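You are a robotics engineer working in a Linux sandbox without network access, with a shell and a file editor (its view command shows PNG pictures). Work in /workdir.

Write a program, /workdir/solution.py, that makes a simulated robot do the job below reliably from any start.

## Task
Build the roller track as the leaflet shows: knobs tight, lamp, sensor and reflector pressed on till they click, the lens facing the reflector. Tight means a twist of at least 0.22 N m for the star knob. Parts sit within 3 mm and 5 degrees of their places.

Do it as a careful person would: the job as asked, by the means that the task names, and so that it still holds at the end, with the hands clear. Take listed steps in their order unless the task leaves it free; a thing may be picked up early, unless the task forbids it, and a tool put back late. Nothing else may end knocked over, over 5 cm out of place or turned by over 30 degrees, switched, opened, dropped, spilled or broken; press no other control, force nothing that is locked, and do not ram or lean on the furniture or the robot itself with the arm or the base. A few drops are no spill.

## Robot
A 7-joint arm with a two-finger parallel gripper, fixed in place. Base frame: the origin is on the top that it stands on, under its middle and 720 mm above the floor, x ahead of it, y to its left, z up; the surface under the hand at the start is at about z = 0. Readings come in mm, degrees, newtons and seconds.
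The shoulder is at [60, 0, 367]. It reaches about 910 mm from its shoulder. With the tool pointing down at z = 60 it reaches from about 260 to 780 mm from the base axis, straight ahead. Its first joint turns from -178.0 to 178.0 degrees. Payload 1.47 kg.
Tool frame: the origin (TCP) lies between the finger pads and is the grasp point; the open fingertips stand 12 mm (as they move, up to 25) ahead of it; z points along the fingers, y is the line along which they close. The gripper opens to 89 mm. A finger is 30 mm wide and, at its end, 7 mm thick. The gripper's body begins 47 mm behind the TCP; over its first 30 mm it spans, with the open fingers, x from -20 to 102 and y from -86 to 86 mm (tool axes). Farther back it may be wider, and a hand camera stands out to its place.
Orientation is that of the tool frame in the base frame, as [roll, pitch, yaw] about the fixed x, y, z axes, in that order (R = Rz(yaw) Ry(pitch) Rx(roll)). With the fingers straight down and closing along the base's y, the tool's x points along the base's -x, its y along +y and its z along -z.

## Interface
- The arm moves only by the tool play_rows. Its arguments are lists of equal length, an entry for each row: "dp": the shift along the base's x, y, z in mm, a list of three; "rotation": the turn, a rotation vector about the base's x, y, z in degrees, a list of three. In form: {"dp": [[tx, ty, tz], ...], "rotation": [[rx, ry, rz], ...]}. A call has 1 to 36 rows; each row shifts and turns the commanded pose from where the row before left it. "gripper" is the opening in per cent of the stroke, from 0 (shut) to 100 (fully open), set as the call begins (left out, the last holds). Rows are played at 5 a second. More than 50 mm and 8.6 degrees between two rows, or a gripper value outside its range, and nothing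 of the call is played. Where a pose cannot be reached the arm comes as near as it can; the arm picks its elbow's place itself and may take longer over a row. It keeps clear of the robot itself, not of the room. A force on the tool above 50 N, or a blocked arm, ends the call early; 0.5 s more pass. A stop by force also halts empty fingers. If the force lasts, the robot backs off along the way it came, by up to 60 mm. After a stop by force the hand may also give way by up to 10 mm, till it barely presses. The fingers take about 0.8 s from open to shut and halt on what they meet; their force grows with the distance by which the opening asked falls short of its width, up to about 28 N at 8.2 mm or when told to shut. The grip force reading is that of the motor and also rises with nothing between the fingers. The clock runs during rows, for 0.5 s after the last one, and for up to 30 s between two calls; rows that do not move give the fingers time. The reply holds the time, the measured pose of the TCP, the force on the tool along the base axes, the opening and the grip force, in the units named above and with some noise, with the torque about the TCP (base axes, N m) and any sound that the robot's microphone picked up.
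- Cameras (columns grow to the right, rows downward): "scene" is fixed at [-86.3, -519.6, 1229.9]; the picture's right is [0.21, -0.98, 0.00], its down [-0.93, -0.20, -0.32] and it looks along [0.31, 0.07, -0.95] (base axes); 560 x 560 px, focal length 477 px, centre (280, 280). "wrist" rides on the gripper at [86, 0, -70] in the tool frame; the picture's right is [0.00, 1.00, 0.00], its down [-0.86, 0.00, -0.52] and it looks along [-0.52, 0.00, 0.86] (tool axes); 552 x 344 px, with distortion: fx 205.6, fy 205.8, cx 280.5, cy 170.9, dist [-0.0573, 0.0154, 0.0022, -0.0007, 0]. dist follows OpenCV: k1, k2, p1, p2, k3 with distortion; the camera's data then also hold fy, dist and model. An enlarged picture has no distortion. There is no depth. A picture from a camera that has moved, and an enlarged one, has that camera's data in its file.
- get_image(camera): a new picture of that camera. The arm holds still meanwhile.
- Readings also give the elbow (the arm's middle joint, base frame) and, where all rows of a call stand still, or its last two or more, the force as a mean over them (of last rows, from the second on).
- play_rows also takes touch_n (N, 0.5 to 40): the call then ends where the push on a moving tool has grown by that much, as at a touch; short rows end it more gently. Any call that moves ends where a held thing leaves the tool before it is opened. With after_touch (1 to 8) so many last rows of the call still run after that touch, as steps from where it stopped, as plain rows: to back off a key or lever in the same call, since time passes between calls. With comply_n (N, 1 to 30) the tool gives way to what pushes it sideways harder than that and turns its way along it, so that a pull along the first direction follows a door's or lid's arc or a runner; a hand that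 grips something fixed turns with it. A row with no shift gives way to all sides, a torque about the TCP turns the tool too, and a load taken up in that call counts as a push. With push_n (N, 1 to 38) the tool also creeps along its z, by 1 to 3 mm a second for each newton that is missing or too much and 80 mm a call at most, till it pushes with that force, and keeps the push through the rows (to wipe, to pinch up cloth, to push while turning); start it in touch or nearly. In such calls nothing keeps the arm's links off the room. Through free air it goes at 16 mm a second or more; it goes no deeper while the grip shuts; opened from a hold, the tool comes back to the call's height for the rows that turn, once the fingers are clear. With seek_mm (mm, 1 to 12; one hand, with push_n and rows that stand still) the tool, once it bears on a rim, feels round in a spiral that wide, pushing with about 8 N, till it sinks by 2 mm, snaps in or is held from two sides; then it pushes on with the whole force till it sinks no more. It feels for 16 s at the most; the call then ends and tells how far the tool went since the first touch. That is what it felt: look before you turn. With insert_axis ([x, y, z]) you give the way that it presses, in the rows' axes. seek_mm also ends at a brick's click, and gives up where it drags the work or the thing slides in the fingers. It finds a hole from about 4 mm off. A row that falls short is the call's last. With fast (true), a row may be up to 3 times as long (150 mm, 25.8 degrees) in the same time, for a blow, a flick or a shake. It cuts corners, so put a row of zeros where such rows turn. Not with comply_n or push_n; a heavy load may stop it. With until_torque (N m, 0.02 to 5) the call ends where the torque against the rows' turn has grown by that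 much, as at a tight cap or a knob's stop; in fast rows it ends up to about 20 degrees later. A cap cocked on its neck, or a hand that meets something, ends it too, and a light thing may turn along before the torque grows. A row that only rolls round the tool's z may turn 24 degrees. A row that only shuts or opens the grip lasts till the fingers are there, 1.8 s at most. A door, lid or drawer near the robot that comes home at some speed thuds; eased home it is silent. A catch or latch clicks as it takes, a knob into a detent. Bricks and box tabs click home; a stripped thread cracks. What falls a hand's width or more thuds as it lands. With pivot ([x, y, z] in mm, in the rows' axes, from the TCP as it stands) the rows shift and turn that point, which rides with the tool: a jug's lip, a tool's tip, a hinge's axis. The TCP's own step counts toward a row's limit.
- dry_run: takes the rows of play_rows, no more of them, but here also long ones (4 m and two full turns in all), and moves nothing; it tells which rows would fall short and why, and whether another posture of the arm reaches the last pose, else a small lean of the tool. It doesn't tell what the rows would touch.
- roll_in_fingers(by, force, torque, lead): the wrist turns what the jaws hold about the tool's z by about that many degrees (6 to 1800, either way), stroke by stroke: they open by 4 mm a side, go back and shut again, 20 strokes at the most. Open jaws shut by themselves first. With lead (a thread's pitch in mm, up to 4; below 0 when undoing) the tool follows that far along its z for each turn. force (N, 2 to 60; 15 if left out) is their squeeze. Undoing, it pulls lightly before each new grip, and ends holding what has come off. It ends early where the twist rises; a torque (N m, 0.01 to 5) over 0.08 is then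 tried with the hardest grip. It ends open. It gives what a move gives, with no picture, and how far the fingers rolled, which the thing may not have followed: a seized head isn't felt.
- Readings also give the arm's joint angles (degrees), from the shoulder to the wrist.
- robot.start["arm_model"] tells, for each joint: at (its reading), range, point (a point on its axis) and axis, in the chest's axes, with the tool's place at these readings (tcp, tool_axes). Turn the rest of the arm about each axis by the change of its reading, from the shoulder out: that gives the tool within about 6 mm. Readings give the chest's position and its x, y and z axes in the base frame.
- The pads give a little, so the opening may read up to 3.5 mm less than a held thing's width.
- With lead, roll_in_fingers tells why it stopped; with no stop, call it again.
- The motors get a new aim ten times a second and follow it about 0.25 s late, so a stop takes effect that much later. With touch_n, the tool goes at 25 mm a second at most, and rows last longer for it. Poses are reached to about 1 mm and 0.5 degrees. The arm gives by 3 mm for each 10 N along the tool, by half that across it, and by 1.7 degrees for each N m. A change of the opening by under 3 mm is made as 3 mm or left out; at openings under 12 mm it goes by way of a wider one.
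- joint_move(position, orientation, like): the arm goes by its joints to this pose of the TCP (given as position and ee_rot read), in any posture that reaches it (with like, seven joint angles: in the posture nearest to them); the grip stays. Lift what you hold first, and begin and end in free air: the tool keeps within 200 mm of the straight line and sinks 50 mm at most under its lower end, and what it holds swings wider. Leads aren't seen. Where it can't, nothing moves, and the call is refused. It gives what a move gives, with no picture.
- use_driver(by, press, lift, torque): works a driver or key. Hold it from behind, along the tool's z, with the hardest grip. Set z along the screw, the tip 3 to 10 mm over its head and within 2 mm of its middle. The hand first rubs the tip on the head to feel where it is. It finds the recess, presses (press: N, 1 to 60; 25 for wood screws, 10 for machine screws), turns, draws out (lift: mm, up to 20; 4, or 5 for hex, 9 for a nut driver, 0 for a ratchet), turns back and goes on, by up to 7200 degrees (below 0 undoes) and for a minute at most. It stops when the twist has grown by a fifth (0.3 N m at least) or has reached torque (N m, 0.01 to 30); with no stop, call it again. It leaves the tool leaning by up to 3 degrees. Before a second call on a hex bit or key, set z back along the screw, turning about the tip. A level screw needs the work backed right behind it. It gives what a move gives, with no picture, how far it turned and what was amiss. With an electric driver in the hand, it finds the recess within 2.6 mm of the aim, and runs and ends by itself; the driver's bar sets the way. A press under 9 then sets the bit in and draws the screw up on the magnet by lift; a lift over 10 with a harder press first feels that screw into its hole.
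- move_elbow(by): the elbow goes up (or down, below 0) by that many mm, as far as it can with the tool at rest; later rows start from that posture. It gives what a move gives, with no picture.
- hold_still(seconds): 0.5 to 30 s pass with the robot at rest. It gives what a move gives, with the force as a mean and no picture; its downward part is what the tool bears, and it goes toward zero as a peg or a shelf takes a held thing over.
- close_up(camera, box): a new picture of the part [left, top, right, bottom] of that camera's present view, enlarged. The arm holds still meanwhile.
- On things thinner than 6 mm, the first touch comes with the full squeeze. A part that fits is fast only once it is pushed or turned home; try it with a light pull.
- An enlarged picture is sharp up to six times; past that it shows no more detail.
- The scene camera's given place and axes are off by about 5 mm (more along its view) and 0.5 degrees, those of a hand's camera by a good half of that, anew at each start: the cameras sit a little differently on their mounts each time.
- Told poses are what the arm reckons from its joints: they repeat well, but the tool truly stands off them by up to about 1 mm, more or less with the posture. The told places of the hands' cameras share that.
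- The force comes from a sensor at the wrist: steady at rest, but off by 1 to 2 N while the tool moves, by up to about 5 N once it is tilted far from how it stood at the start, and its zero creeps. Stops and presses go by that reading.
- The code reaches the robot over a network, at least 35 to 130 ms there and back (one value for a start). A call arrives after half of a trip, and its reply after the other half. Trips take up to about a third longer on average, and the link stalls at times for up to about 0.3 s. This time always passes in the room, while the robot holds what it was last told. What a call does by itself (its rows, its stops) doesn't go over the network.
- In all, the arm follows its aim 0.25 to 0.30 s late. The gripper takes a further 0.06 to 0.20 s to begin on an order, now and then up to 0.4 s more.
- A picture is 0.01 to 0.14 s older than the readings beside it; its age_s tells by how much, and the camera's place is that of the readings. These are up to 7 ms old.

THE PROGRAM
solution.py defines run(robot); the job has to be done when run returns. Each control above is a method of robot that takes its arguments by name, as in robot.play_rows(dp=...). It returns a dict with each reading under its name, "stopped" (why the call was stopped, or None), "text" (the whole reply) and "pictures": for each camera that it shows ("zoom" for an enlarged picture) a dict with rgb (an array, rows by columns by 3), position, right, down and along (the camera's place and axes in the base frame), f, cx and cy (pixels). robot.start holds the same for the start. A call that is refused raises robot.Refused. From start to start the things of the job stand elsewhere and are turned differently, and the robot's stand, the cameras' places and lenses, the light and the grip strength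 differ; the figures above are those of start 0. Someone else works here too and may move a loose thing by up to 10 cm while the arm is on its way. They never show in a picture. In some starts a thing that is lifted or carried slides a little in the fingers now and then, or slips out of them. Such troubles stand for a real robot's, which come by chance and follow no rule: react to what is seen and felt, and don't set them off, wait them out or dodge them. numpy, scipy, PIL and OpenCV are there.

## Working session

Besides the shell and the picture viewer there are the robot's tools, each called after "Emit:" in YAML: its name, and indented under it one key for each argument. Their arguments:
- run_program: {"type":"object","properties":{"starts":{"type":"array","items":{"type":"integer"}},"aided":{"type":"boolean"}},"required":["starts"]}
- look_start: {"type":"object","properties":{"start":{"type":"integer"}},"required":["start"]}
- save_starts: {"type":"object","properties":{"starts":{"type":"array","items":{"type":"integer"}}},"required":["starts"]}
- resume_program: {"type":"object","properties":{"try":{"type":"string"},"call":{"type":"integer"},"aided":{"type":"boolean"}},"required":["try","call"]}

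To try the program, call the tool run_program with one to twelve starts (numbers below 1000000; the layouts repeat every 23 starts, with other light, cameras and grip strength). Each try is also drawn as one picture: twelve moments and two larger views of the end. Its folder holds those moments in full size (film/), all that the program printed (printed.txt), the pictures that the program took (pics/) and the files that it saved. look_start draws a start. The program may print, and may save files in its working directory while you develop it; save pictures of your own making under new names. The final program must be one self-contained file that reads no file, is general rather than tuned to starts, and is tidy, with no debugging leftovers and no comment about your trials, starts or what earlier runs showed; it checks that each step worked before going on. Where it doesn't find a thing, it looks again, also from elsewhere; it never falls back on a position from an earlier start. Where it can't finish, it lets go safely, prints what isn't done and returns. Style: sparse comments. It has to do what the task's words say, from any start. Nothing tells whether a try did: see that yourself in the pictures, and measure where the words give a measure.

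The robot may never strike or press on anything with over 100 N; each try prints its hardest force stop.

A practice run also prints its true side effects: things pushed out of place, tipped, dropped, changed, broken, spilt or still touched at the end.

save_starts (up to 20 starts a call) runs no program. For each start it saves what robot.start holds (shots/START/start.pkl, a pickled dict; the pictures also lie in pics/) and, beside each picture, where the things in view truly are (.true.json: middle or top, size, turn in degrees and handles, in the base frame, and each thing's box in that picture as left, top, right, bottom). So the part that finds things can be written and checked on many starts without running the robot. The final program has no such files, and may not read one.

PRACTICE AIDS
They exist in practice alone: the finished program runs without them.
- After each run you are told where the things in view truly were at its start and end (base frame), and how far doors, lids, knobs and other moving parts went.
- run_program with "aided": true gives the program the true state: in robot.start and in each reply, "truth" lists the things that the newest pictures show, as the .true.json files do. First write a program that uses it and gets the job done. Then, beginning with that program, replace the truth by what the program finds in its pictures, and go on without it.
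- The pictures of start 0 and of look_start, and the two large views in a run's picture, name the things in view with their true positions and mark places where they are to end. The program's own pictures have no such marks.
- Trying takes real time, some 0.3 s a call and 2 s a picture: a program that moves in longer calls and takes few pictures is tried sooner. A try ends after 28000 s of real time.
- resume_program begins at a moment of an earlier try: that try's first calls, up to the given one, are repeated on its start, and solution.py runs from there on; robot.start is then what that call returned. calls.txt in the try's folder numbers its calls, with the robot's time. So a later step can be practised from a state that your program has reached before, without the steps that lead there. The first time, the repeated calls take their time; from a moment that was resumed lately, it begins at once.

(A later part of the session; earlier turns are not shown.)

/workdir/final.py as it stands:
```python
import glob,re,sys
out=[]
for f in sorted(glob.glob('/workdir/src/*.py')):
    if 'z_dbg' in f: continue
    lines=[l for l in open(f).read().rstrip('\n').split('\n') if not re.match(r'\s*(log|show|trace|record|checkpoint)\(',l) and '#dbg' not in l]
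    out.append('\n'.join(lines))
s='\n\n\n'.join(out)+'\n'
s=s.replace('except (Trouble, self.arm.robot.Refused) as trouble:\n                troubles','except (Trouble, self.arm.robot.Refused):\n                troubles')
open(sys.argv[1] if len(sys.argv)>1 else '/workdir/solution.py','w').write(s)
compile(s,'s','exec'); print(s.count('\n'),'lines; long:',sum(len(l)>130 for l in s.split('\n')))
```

```bash
cd /workdir && python3 final.py tmp/final_check.py && python3 lint.py tmp/final_check.py; sed -n 1,640p tmp/final_check.py
```

```text
2214 lines; long: 0
unused def run
undefined set()
"""Builds the roller track: finds the parts with the hand camera and fits them in the leaflet's order."""
import collections
import contextlib
import functools
import itertools

import cv2
import numpy as np
from scipy import ndimage
from scipy.spatial import ConvexHull
from scipy.spatial.transform import Rotation

X, Y, Z = np.eye(3)


# ---------------------------------------------------------------- geometry (mm, degrees)

def turn(axis, degrees):
    x, y, z = axis
    c, s = np.cos(np.radians(degrees)), np.sin(np.radians(degrees))
    k = 1 - c
    return np.array([[c + x * x * k, x * y * k - z * s, x * z * k + y * s],
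                     [y * x * k + z * s, c + y * y * k, y * z * k - x * s],
                     [z * x * k - y * s, z * y * k + x * s, c + z * z * k]])


def pose(p=(0, 0, 0), R=None):
    T = np.eye(4)
    T[:3, 3] = p
    if R is not None:
        T[:3, :3] = R
    return T


def flat(x, y, z=0.0, yaw=0.0):
    return pose((x, y, z), turn(Z, yaw))


def twist(v):
    return pose(v[:3], Rotation.from_rotvec(v[3:], degrees=True).as_matrix())


def rotvec(R):
    return Rotation.from_matrix(R[:3, :3]).as_rotvec(degrees=True)


def untwist(T):
    return np.r_[T[:3, 3], rotvec(T)]


def inv(T):
    return pose(-T[:3, :3].T @ T[:3, 3], T[:3, :3].T)


def put(T, points):
    return np.asarray(points, float) @ T[:3, :3].T + T[:3, 3]


def shifted(T, by):
    return pose(T[:3, 3] + by, T[:3, :3])


def unrolled(T, up):
    """A pose rolled about its x axis till its z axis points up as far as it can."""
    x = T[:3, 0]
    y = unit(np.cross(up, x))
    return pose(T[:3, 3], np.c_[x, y, np.cross(x, y)])


def norm(v):
    return np.sqrt(np.einsum("...i,...i", v, v))


def unit(v):
    v = np.asarray(v, float)
    return v / (norm(v)[..., None] + 1e-12)


def wrap(degrees, period=360):
    return (degrees + period / 2) % period - period / 2


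def heading(v):
    return np.degrees(np.arctan2(v[1], v[0]))


def angle(a, b):
    return np.degrees(np.arccos(np.clip(unit(a) @ unit(b), -1, 1)))


def passes(body, eye, rays):
    """Which rays pass through the sphere round a body."""
    to_centre = body.centre - eye
    return (to_centre @ to_centre - body.radius ** 2) * np.einsum("ij,ij->i", rays, rays) < (rays @ to_centre) ** 2


class Solid:
    """A convex piece of a thing, with its colour's name."""

    def __init__(self, points, tone=None, creases=True):
        hull = ConvexHull(points)
        self.tone = tone
        self.vertices = hull.points[hull.vertices]
        self.planes, face = np.unique(np.round(hull.equations, 6), axis=0, return_inverse=True)
        self.centre = self.vertices.mean(0)
        self.radius = norm(self.vertices - self.centre).max()
        rows = [(*np.delete(hull.simplices[i], k), face[i], face[j])
                for i, near in enumerate(hull.neighbors) for k, j in enumerate(near)
                if j > i and face[i] != face[j]]
        a, b, left, right = np.array(rows).T
        self.ends = np.stack([hull.points[a], hull.points[b]], 1)
        self.sides = np.stack([self.planes[left], self.planes[right]], 1)
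        self.sharp = (np.sum(self.sides[:, 0, :3] * self.sides[:, 1, :3], 1) < 0.85) & creases

    def entry(self, eye, rays):
        """The multiple of each ray at which it enters the solid; infinite where it misses."""
        result = np.full(len(rays), np.inf)
        near = passes(self, eye, rays)
        if near.any():
            slope = rays[near] @ self.planes[:, :3].T
            t = -(self.planes[:, :3] @ eye + self.planes[:, 3]) / np.where(slope == 0, 1e-12, slope)
            first = np.where(slope < 0, t, -np.inf).max(1)
            last = np.where(slope >= 0, t, np.inf).min(1)
            result[near] = np.where((first < last) & (last > 0), first, np.inf)
        return result


def corners(x, y, z):
    return np.array(list(itertools.product(x, y, z)), float)


def box(x, y, z, tone=None, bevel=0.0):
    if not bevel:
        return Solid(corners(x, y, z), tone)
    full = np.array([x, y, z], float)
    inset = full + [bevel, -bevel]
    return Solid(np.vstack([corners(*np.where(np.arange(3)[:, None] == k, full, inset)) for k in range(3)]),
                 tone, creases=False)


def lathe(profile, tone=None, at=(0, 0, 0), axis=2, sides=24, creases=True):
    t = np.arange(sides) * 2 * np.pi / sides
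    points = np.vstack([np.c_[r * np.cos(t), r * np.sin(t), np.full(sides, h)] for r, h in profile])
    return Solid(np.roll(points, axis + 1, 1) + at, tone, creases)


class Shape:
    """Solids, and rims of holes as (centre, radius) in faces that look up."""

    def __init__(self, solids, holes=(), contour_only=False):
        self.solids, self.holes, self.contour_only = solids, holes, contour_only
        self.vertices = np.vstack([s.vertices for s in solids])
        self.boxes = np.array([[s.vertices.min(0) for s in solids], [s.vertices.max(0) for s in solids]])
        self.centre = (self.vertices.min(0) + self.vertices.max(0)) / 2
        self.radius = norm(self.vertices - self.centre).max()

    def entry(self, eye, rays):
        result = np.full(len(rays), np.inf)
        near = passes(self, eye, rays)
        if near.any():
            result[near] = np.min([s.entry(eye, rays[near]) for s in self.solids], 0)
        return result

    def gap(self, points, limit):
        """About how far each point is outside the shape, up to a limit."""
        result, columns = np.full(len(points), float(limit)), points.T.copy()
        low, high = self.boxes[0] - limit, self.boxes[1] + limit
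        for k in np.flatnonzero(np.all((low < columns.max(1)) & (high > columns.min(1)), 1)):
            near = np.all((columns > low[k, :, None]) & (columns < high[k, :, None]), 0)
            if near.any():
                planes = self.solids[k].planes
                result[near] = np.minimum(result[near], (planes[:, :3] @ columns[:, near] + planes[:, 3:]).max(0))
        return result

    def outline(self, eye, spacing):
        """Points on the edges seen from eye: place, direction, outward side, length, tone, and whether on the contour."""
        rows = []
        for s in self.solids:
            front = s.sides[..., :3] @ eye + s.sides[..., 3] > 0
            keep = (front[:, 0] != front[:, 1]) | (front.all(1) & s.sharp)
            rows.append((s.ends[keep], s.sides[keep, :, :3].sum(1), np.tile(s.centre, (keep.sum(), 1)), ~front[keep].all(1),
                         np.full(keep.sum(), s.tone, object)))
        for centre, radius in self.holes:
            t = np.arange(13) * np.pi / 6
            ring = centre + radius * 1.035 * np.c_[np.cos(t), np.sin(t), 0 * t]
            rows.append((np.stack([ring[:-1], ring[1:]], 1), np.tile(Z, (12, 1)), np.tile(centre, (12, 1)), np.zeros(12, bool),
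                         np.full(12, None)))
        ends, out, inner, rim, tone = (np.concatenate(c) for c in zip(*rows))
        span = ends[:, 1] - ends[:, 0]
        count = np.maximum(1, np.round(norm(span) / spacing)).astype(int)
        k = np.repeat(np.arange(len(ends)), count)
        share = (np.arange(len(k)) - np.repeat(np.cumsum(count) - count, count) + 0.5) / count[k]
        points = ends[k, 0] + span[k] * share[:, None]
        side = unit(np.cross(span[k], points - eye))
        side *= np.where(np.sum(side * (points - inner[k]), 1) < 0, -1, 1)[:, None]
        rays = points + 0.15 * np.where(rim[k, None], side, unit(out[k])) - eye
        hit = self.entry(eye, rays)
        seen = np.isinf(hit) if self.contour_only else hit > 1 - 0.6 / norm(rays)
        return tuple(a[seen] for a in (points, unit(span[k]), side, norm(span[k]) / count[k], tone[k], np.isinf(hit)))


def clearance(points, bodies, limit):
    """How far the points keep from the bodies, given as (shape, pose), up to a limit."""
    columns = points.T.copy()
    low, high = columns.min(1), columns.max(1)
    for bulk, T in bodies:
        centre = put(T, bulk.centre)
        if norm(np.maximum(np.maximum(low - centre, centre - high), 0)) < bulk.radius + limit:
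            limit = min(limit, bulk.gap((T[:3, :3].T @ (columns - T[:3, 3:])).T, limit).min())
            if limit < -3:
                break
    return limit


def gaps(points, bodies, limit):
    """How far each point keeps from the bodies, up to a limit."""
    return np.min([bulk.gap(put(inv(T), points), limit) for bulk, T in bodies], 0)


def swept(points, direction, distances):
    return (points + np.multiply.outer(distances, direction)[:, None]).reshape(-1, 3)


# ---------------------------------------------------------------- the things and the hand

TOP = 52.0
SLOTS = 52.0 * (np.arange(6) - 2.5)
STUDS = [(u, v) for v in (86, -86) for u in (-90, 90)]
PEG_U, PIN_U, SOCKET_U, SIDE_V = 168.0, 200.0, -170.0, 86.0


def post(radius, low, high, at=(0, 0, 0), axis=2):
    return lathe([(radius * 1.03, low), (radius * 1.03, high)], at=at, axis=axis, sides=12)


def frame_shapes():
    """The frame as seen and as bumped into: x runs toward the end stop, y toward the lamp's side."""
    seen = [box((186, 214), (-58, 58), (22, TOP), "blue"), box((-188, -168), (-58, 58), (12, 32), "blue")]
    bulk = list(seen)
    for s in (1, -1):
        wall, flange = sorted((s * 58, s * 70.3)), sorted((s * 70.3, s * 104))
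        seen += [box((-190, 214), flange, (TOP - 4, TOP), "blue"), box((-190, 214), wall, (0, TOP - 12), "blue")]
        for a, b in zip([-190, *(SLOTS + 4.7)], [*(SLOTS - 4.7), 214]):
            ridge = (a + 3 * (a > -190), b - 3 * (b < 214))
            seen.append(Solid(np.vstack([corners((a, b), wall, (TOP - 12, TOP - 3)), corners(ridge, wall, [TOP])]), "blue"))
        peg = np.vstack([corners((-5, 5), (-5, 5), (0, 12)), corners((-3.3, 3.3), (-3.3, 3.3), [15])])
        seen += [Solid(peg + [PEG_U, s * SIDE_V, TOP]),
                 lathe([(4, 0), (4, 22), (2.2, 26)], at=(PIN_U, s * 32, TOP), sides=16)]
        bulk += [box((-190, 214), wall, (0, TOP)), box((-190, 214), flange, (TOP - 4, TOP)),
                 box((-190, 214), sorted((s * 70, s * 97)), (0, 4)),
                 post(7, 0, 15, (PEG_U, s * SIDE_V, TOP)), post(4, 0, 26, (PIN_U, s * 32, TOP))]
    seen += [lathe([(3, 0), (3, 14.5), (2, 16)], at=(u, v, TOP), sides=16) for u, v in STUDS]
    seen.append(lathe([(8, 0), (8, 9), (6, 12)], at=(SOCKET_U, SIDE_V, TOP), creases=False))
    bulk += [post(3, 0, 16, (u, v, TOP)) for u, v in STUDS] + [post(8, 0, 12, (SOCKET_U, SIDE_V, TOP))]
    return Shape(seen), Shape(bulk)


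def roller_shape(tone):
    caps = [lathe([(12, end * 54.9), (12, end * 55.6)], "cap", axis=0) for end in (1, -1) if tone == "steel"]
    return Shape([lathe([(13.3, -54.9), (15, -53.3), (15, 53.3), (13.3, 54.9)], tone, axis=0, sides=32, creases=False),
                  lathe([(3.2, -67), (4, -66.2), (4, 66.2), (3.2, 67)], "steel", axis=0, sides=16, creases=False), *caps])


def knob_shape():
    solids = [lathe([(8, 0), (8, 22)], "black", creases=False)]
    for lobe in range(6):
        t = np.radians(np.linspace(-30, 30, 7) + 60 * lobe)
        r = 14.8 + 1.95 * np.cos(6 * t)
        rings = [np.c_[np.r_[0, (r - b) * np.cos(t)], np.r_[0, (r - b) * np.sin(t)], np.full(8, h)]
                 for b, h in ((0.7, 22), (0, 23), (0, 33.5), (1.1, 35))]
        solids.append(Solid(np.vstack(rings), "black", creases=False))
    return Shape(solids, contour_only=True)


def lamp_shape():
    t = np.radians(np.linspace(0, 84, 7))
    dome = [(15.6, 16.4), *zip(15.6 * np.cos(t), 37 + 15.7 * np.sin(t))]
    return Shape([lathe([(16.2, 0), (16.2, 16.4)], "black", creases=False), lathe(dome, "orange", creases=False)])


FRAME, FRAME_BULK = frame_shapes()
FRAME_SPACE = Shape([box((-165, 183), (-55, 55), (0, TOP)), box((-190, 214), (-104, 104), (TOP, 200))])
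ROLLER_BULK = Shape([post(15, -55, 55, axis=0), post(4, -67, 67, axis=0)])
SHAPES = {
    "steel roller": roller_shape("steel"),
    "brake roller": roller_shape("black"),
    "guide rail": Shape([box((-145, 145), (-18, 22), (0, 3), "yellow"), box((-145, 145), (-22, -18), (0, 22), "yellow")],
                        [(np.array([u, 6, 3]), 4) for u in (-90, 90)]),
    "star knob": knob_shape(),
    "end stop": Shape([box((-49.9, 49.9), (-11.9, 11.9), (0, 45), "red")], [(np.array([u, 0, 45]), 4.85) for u in (-32, 32)]),
    "reflector": Shape([box((-11, 11), (-12.5, 12.5), (0, 17), "white"), box((-11, 11), (-12.5, 12.5), (17, 21.5), "white", 1),
                        box((-15, 15), (-4.5, 4.5), (21.5, 54), "white", 1), box((-12, 12), (3, 5.3), (26, 51), "red")]),
    "light sensor": Shape([box((-11, 11), (-11, 11), (0, 17), "green"), box((-11, 11), (-11, 11), (17, 50), "green", 1.4),
                           lathe([(7.5, 11), (7.5, 18.6), (6.5, 19.6)], "black", (0, 0, 38), 1, creases=False),
                           lathe([(4, -11), (4, -16)], "steel", (0, 0, 29), 1, 16, creases=False)]),
    "signal lamp": lamp_shape(),
}
BULKS = {
    "steel roller": ROLLER_BULK,
    "brake roller": ROLLER_BULK,
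    "guide rail": SHAPES["guide rail"],
    "star knob": Shape([post(8, 0, 22), post(16.5, 22, 35)]),
    "end stop": SHAPES["end stop"],
    "reflector": Shape([box((-11, 11), (-12.5, 12.5), (0, 21.5)), box((-15, 15), (-4.5, 5.3), (21.5, 54))]),
    "light sensor": Shape([box((-11, 11), (-11, 11), (0, 50)), box((-8, 8), (-16, 21), (25, 46))]),
    "signal lamp": Shape([post(16, 0, 16), post(15.5, 16, 52)]),
}

LEAFLET = Shape([Solid([(x, y, z) for x in (-210, 210) for y, z in ((0, 0), (135, 265), (138, 264), (4, 0))], "white")])
LEAFLET_BULK = Shape([Solid([(x, y, z) for x in (-215, 215) for y, z in ((-4, 0), (131, 268), (140, 268), (197, 0))])])
WALL = Shape([box((-1100, 1100), (195, 250), (0, 1200))])
TRAY = Shape([box((-134, 134), (-95, 95), (0, 6), "wood")])
TRAY_BULK = Shape(TRAY.solids + [box((x - 7, x + 7), (y - 19, y + 19), (6, 13))
                                 for x in (-120, -36, 36, 120) for y in (-62, 0, 62)])
STAND = Shape([box((-140, 140), (-128, 224), (68, 100)), post(118, 0, 68, (0, 40, 0)), post(62, 100, 440, (60, 0, 0)),
               post(40, 100, 1200, (-105, 165, 0))])
STROKE = 89
CAMERA = (86, 0, -70)


def tip_depth(width):
    """How far the fingertips stand ahead of the TCP at an opening."""
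    return np.sqrt(55 ** 2 - (width / 2 - 9) ** 2) - 30


def finger_solids(width, grow=0.0):
    h, tip, solids = width / 2, tip_depth(width), []
    for s in (1, -1):
        for half, outline in ((15, [(0, 0), (7, 0), (7, -17), (0, -17)]),
                              (15, [(0, -17), (11, -17), (11, -39), (0, -39)]),
                              (17, [(0, -39), (15, -39), (29, -57), (32, -70), (0, -70)]),
                              (8, [(20, -57), (30, -57), (42, -74), (42, -88), (20, -100)])):
            solids.append(Solid([(x, s * (h + y + (grow if y else -grow)), tip + z + grow * (z > -50))
                                 for x in (-half - grow, half + grow) for y, z in outline]))
    return solids


PALM = Solid(np.vstack([corners((-23, 23), (-51, 51), [-47]), corners((-37, 37), (-50, 50), (-110, -150))]))
HAND_SOLIDS = [PALM, box((-58, -30), (-19, 19), (-122, -68)), box((70, 108), (-18, 18), (-100, -57)),
               Solid(np.vstack([corners([30], (-8, 8), (-122, -102)), corners([80], (-8, 8), (-98, -78))])),
               post(45, -250, -150)]


@functools.lru_cache(maxsize=None)
def finger_shape(width):
    return Shape(finger_solids(width, 1.2) + [PALM])


def under_fingers(T, width, half):
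    """A body from the fingertips down to the table, drawn out to both sides like a wall."""
    tips = [put(T, corners((-half, half), (s * (width / 2 + 1), s * (width / 2 + 7)), [tip_depth(width)])) for s in (1, -1)]
    return Shape([Solid(np.vstack([tip, tip * [1, 1, 0] - 20 * Z])) for tip in tips]), np.eye(4)


def skin(solids, spacing):
    """Points on the solids' corners and edges, and across their larger faces."""
    points = []
    for s in solids:
        pairs = [(a, b) for a, b in itertools.combinations(s.vertices, 2)
                 if np.abs(s.planes[:, :3] @ (a + b) / 2 + s.planes[:, 3]).min() < 1e-3]
        points += [np.linspace(a, b, int(norm(b - a) / spacing) + 2) for a, b in pairs]
    points = np.vstack(points)
    return points[np.unique(np.round(points / (0.6 * spacing)), axis=0, return_index=True)[1]]


@functools.lru_cache(maxsize=None)
def hand_points(width, fine=True):
    solids = finger_solids(width)
    tips, rest = solids[0::4] + solids[1::4], solids[2::4] + solids[3::4] + HAND_SOLIDS
    return np.vstack([skin(tips, 5 if fine else 14), skin(rest, 14 if fine else 28)])


@functools.lru_cache(maxsize=None)
def part_points(kind, fine=False):
    return skin(SHAPES[kind].solids, 4) if fine else skin(BULKS[kind].solids, 10)


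# ---------------------------------------------------------------- pictures and pose fitting

def ramp(x, zero, one):
    return np.clip((x - zero) / (one - zero), 0, 1)


def grey(rg, bg):
    return ramp(bg - rg, 0.08, 0.16) * ramp(bg - rg, 0.52, 0.42) * ramp(np.abs(bg + rg), 0.22, 0.14)


# How well a colour suits each name, from its brightness and its red and blue against green, all relative to the table.
TONES = {
    "blue": lambda lum, rg, bg: ramp(bg, 0.22, 0.30) * ramp(rg, -0.16, -0.23),
    "yellow": lambda lum, rg, bg: ramp(bg, -0.26, -0.37) * ramp(rg, 0.28, 0.20) * ramp(rg, -0.12, -0.04),
    "orange": lambda lum, rg, bg: ramp(bg, -0.2, -0.33) * ramp(rg, 0.22, 0.32),
    "red": lambda lum, rg, bg: ramp(rg, 0.25, 0.42) * ramp(bg, -0.26, -0.14),
    "green": lambda lum, rg, bg: ramp(rg + bg, -0.22, -0.38) * ramp(rg, -0.14, -0.26),
    "black": lambda lum, rg, bg: np.maximum(grey(rg, bg) * ramp(lum, -0.05, -0.25),
                                            ramp(lum, -1.0, -1.3) * ramp(np.abs(rg) + np.abs(bg), 0.5, 0.35)),
    "cap": lambda lum, rg, bg: grey(rg, bg) * ramp(lum, 0.1, -0.15),
    "steel": lambda lum, rg, bg: grey(rg, bg) * ramp(lum, -0.5, -0.2),
    "white": lambda lum, rg, bg: grey(rg, bg) * ramp(lum, -0.6, -0.3),
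    "wood": lambda lum, rg, bg: ramp(bg - rg, -0.11, -0.19) * ramp(bg - rg, -0.55, -0.45) * ramp(np.abs(bg + rg), 0.24, 0.17),
    "table": lambda lum, rg, bg: ramp(np.abs(bg - rg + 0.02), 0.15, 0.10) * ramp(np.abs(bg + rg), 0.14, 0.09),
}
GLOSSY = {"steel": 5, "orange": 8}  # the width of the rim in which they mirror the surroundings


def lookup(image, pixels):
    p = np.clip(pixels, -1, 9999).astype("f4").reshape(len(pixels), -1, 2)
    values = cv2.remap(image, p[..., 0], p[..., 1], cv2.INTER_LINEAR, borderMode=cv2.BORDER_REPLICATE)
    return values.reshape(pixels.shape[:-1] + image.shape[2:])


def log_colour(rgb):
    """Brightness and two colour differences, all as logarithms."""
    return np.log(rgb + 10) @ np.array([[1 / 3, 1, 0], [1 / 3, -1, -1], [1 / 3, 0, 1]], "f4")


class View:
    """An undistorted picture with its camera; mount is the correction to the camera's told place."""

    def __init__(self, picture, mount=None, tool=None, width=None):
        self.rgb = picture["rgb"]
        self.smooth = cv2.GaussianBlur(self.rgb.astype("f4"), (0, 0), 0.8)
        self.f = picture["f"]
        self.middle = np.array([picture["cx"], picture["cy"]]) - 0.5
        self.size = np.array(self.rgb.shape[1::-1])
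        u, _, vt = np.linalg.svd(np.array([picture[k] for k in ("right", "down", "along")], float).T)
        self.told = pose(picture["position"], u @ vt)
        self.mount = np.eye(4) if mount is None else mount
        self.tool, self.width = tool, width
        self.table = np.zeros(3)
        self.tones = {}

    @property
    def T(self):
        return self.told @ self.mount

    @property
    def eye(self):
        return self.T[:3, 3]

    def project(self, points):
        c = put(inv(self.T), points)
        return self.middle + self.f * c[..., :2] / np.maximum(c[..., 2:], 1e-3)

    def rays(self, pixels):
        xy = (np.asarray(pixels, float) - self.middle) / self.f
        return np.concatenate([xy, np.ones_like(xy[..., :1])], -1) @ self.T[:3, :3].T

    def on_level(self, pixels, z):
        rays = self.rays(pixels)
        return self.eye + rays * ((z - self.eye[2]) / np.minimum(rays[..., 2:], -1e-3))

    def inside(self, pixels, margin=0):
        return np.all((pixels >= margin) & (pixels <= self.size - 1 - margin), -1)

    def shows(self, points, margin=0):
        return self.inside(self.project(points), margin) & (put(inv(self.T), points)[..., 2] > 25)

    def depth(self, rays, blockers):
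        """The multiple of each ray at which it meets the hand or one of the blockers."""
        result = np.full(len(rays), np.inf)
        hand = [] if self.tool is None else [(finger_shape(self.width), self.tool)]
        for shape, T in [*blockers, *hand]:
            result = np.minimum(result, shape.entry(put(inv(T), self.eye), rays @ T[:3, :3]))
        return result

    def hidden(self, points, blockers):
        rays = points - self.eye
        return self.depth(rays, blockers) < 1 - 1.5 / norm(rays)

    def veils(self, pieces):
        """Blockers right before the lens that cover the pieces, and a little round them."""
        grown = [put(T, s.vertices + 4 * np.sign(s.vertices - s.centre)) for s, T in pieces]
        return [(Solid(self.eye + 0.1 * (points - self.eye)), np.eye(4)) for points in grown]

    def clear_of(self, blockers):
        """A coarse picture that is 1 where neither the hand nor a blocker shows."""
        grid = np.dstack(np.meshgrid(*[np.arange(0, n + 5, 6) for n in self.size]))
        free = np.isinf(self.depth(self.rays(grid.reshape(-1, 2)), blockers)).reshape(grid.shape[:2])
        return cv2.erode(free.astype("f4"), np.ones((2, 2)))

    def tone(self, names, pixels):
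        if names not in self.tones:
            colour = np.moveaxis(log_colour(self.smooth) - self.table.astype("f4"), -1, 0)
            self.tones[names] = np.round(255 * np.max([TONES[name](*colour) for name in names.split()], 0)).astype("u1")
        return lookup(self.tones[names], pixels) / np.float32(255)

    def sample(self, pixels):
        return log_colour(lookup(self.smooth, pixels))


class Edges:
    """For points on a shape's edges: the edges that a picture shows near them, as offsets along the normal."""

    def __init__(self, view, shape, T, reach, blockers=(), spacing=7, pick=None):
        self.view = view
        eye = put(inv(T), view.eye)
        depth = max(norm(eye - shape.centre), 60)
        points, along, side, length, tone, contour = shape.outline(eye, spacing * depth / view.f)
        world = put(T, points)
        keep = view.shows(world, 3)
        if pick is not None:
            keep &= pick(points, tone, contour)
        keep[keep] = ~view.hidden(world[keep], blockers)
        self.count = int(keep.sum())
        if self.count < 6:
            self.count = 0
            return
        self.points, self.tone, self.contour, world = points[keep], tone[keep], contour[keep], world[keep]
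        self.start = view.project(world)
        tangent = view.project(world + 0.1 * along[keep] @ T[:3, :3].T) - self.start
        self.weight = np.minimum(norm(tangent) * 10 * length[keep] / spacing, 1.5)
        tangent = unit(tangent)
        self.normal = tangent[:, ::-1] * [1, -1]
        outward = view.project(world + 0.1 * side[keep] @ T[:3, :3].T) - self.start
        self.normal *= np.where(np.sum(self.normal * outward, 1) < 0, -1, 1)[:, None]
        self.scale = view.f / put(inv(view.T), world)[:, 2]
        half = int(np.clip(reach * np.median(self.scale), 4, 70)) + 3
        steps = np.arange(-half, half + 1.0)
        line = self.start[:, None] + steps[:, None] * self.normal[:, None]
        rgb = np.mean([lookup(view.smooth, line + k * tangent[:, None]) for k in (-2, 0, 2)], 0)
        profile = log_colour(rgb)
        change = norm(rgb[:, 2:] - rgb[:, :-2])
        before, here, after = change[:, :-2], change[:, 1:-1], change[:, 2:]
        contrast = norm((profile[:, 3:-1] - profile[:, 1:-3]) * [1, 1.5, 1.5])
        strength = contrast ** 2 / (contrast ** 2 + 0.07 ** 2) * ((here >= before) & (here > after))
        strength *= view.inside(line[:, 2:-2], 1) * self.likeness(profile)
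        offset = steps[2:-2] + 0.5 * (before - after) / np.minimum(before - 2 * here + after, -1e-6)
        best = np.argsort(-strength, 1)[:, :6]
        self.strength = np.take_along_axis(strength, best, 1)
        self.offset = np.where(self.strength > 0, np.take_along_axis(offset, best, 1), 0)

    def likeness(self, profile):
        """On the contour and round a roller's cap, favours steps from the thing's own colour to another."""
        result = np.full((self.count, profile.shape[1] - 4), 0.6)
        for tone in set(self.tone) & set(TONES):
            rows = (self.tone == tone) & (self.contour | (tone == "cap"))
            if not rows.any():
                continue
            own = np.pad(TONES[tone](*np.moveaxis(profile[rows] - self.view.table, -1, 0)), ((0, 0), (1, 1)), "edge")
            brighter = profile[rows, 4:, 0] - profile[rows, :-4, 0]
            if tone == "cap":
                result[rows] = 0.02 + 3 * own[:, :-6] * ramp(brighter, 0.03, 0.15)
            elif tone in GLOSSY:
                span = int(GLOSSY[tone] * np.median(self.scale)) + 1
                inward = cv2.dilate(own, np.ones((1, span)), anchor=(span - 1, 0))
                result[rows] = 0.1 + 1.9 * inward[:, :-6] * (1 - 0.9 * own[:, 5:-1])
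            else:
                step = own[:, :-6] * (1 - 0.75 * own[:, 6:])
                if tone == "black":  # it takes on the hue of bright things nearby
                    dark = ramp(profile[rows, :-4, 0] - self.view.table[0], -0.2, -0.5)
                    step = np.maximum(step, 0.7 * ramp(brighter, 0.2, 0.5) * dark)
                result[rows] = 0.1 + 0.9 * step
        return result

    def moved(self, T):
        return np.sum((self.view.project(put(T, self.points)) - self.start) * self.normal, 1)

    def pull(self, T, blur):
        """How far each point is from its likeliest edge (px), and how sure that is."""
        gap = self.offset - self.moved(T)[:, None]
        sigma = np.maximum(blur * self.scale, 0.9)
        odds = self.strength * np.exp(-0.5 * (gap / sigma[:, None]) ** 2)
        total = odds.sum(1)
        return (odds * gap).sum(1) / (total + 1e-9), total / (total + 0.15) * self.weight, sigma

    def support(self, T, within=0.5):
        gap = self.offset - self.moved(T)[:, None]
        slack = np.maximum(within * self.scale, 1.2)[:, None]
        mirrored = (2.5 * self.scale * (self.tone == "steel"))[:, None]
        near = (gap < slack) & (gap > -slack - mirrored) & (self.strength > 0.12)
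        return np.sum(near.any(1) * self.weight), self.weight.sum()


def refine(edges_of, pose_of, x, spread, reach, rounds=3):
    """Fits the parameters x, each held to zero by its spread; pose_of(x) gives the pose and sets any camera correction."""
    x, spread = np.array(x, float), np.array(spread, float)
    free = np.flatnonzero(spread > 0)
    blurs = np.geomspace(reach / 2, 0.25, rounds * 4).reshape(rounds, 4)
    sets, H = [], np.diag(1 / spread[free] ** 2)
    for row in blurs:
        sets = [e for e in edges_of(pose_of(x), max(2.5 * row[0], 2)) if e.count]
        if not sets:
            break
        for blur in row:
            T = pose_of(x)
            gap, sure, sigma = (np.concatenate(c) for c in zip(*[e.pull(T, blur) for e in sets]))
            base = np.concatenate([e.moved(T) for e in sets])
            J = np.empty((len(base), len(free)))
            for column, k in enumerate(free):
                T = pose_of(x + 0.01 * (np.arange(len(x)) == k))
                J[:, column] = (np.concatenate([e.moved(T) for e in sets]) - base) / 0.01
            weighted = J.T * (sure / sigma ** 2)
            H = weighted @ J + np.diag(1 / spread[free] ** 2)
            x[free] += np.linalg.solve(H, weighted @ gap - x[free] / spread[free] ** 2)
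    T = pose_of(x)
    found, total = np.sum([e.support(T) for e in sets] + [(0, 1e-6)], 0)
    return x, found / total, total


def fit(views, shape, T, spread, reach, blockers=(), about=None, rounds=3):
    """Refines a pose. The spreads are along and about the axes of the pose 'about' (default: level, at the shape's middle)."""
    about = pose(put(T, shape.centre)) if about is None else about
    rest = inv(about) @ T

    def pose_of(x):
        return about @ twist(x) @ rest

    def edges_of(now, within):
        return [Edges(v, shape, now, within, blockers) for v in views]

    x, quality, amount = refine(edges_of, pose_of, np.zeros(6), spread, reach, rounds)
    return pose_of(x), quality, amount


def agreement(views, shape, T, blockers=()):
    """How far the shape's visible pieces have their own colours in the pictures; small pieces count too."""
    grid = np.dstack(np.meshgrid(*[np.linspace(0, 1, 36)] * 2)).reshape(-1, 2)
    tones = np.array([s.tone for s in shape.solids], object)
    sums = {tone: np.array([0, 1e-6]) for tone in tones if tone}
    for view in views:
        pixels = view.project(put(T, shape.vertices))
        low, high = np.clip(pixels.min(0), 0, view.size - 1), np.clip(pixels.max(0), 0, view.size - 1)
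        pixels = low + grid * (high - low)
        rays = view.rays(pixels)
        depths = np.array([s.entry(put(inv(T), view.eye), rays @ T[:3, :3]) for s in shape.solids])
        seen = depths.min(0) < view.depth(rays, blockers)
        for tone in sums:
            own = seen & (tones[depths.argmin(0)] == tone)
            if own.any():
                sums[tone] += np.array([view.tone(tone, pixels[own]).sum(), own.sum()]) * np.prod(high - low)
    hits, area = np.transpose(list(sums.values()))
    return np.average(hits / area, weights=area ** 0.35)


# ---------------------------------------------------------------- finding things

class Chart:
    """A grid over the table, onto which pictures are laid as if all they show lay at one height."""
```

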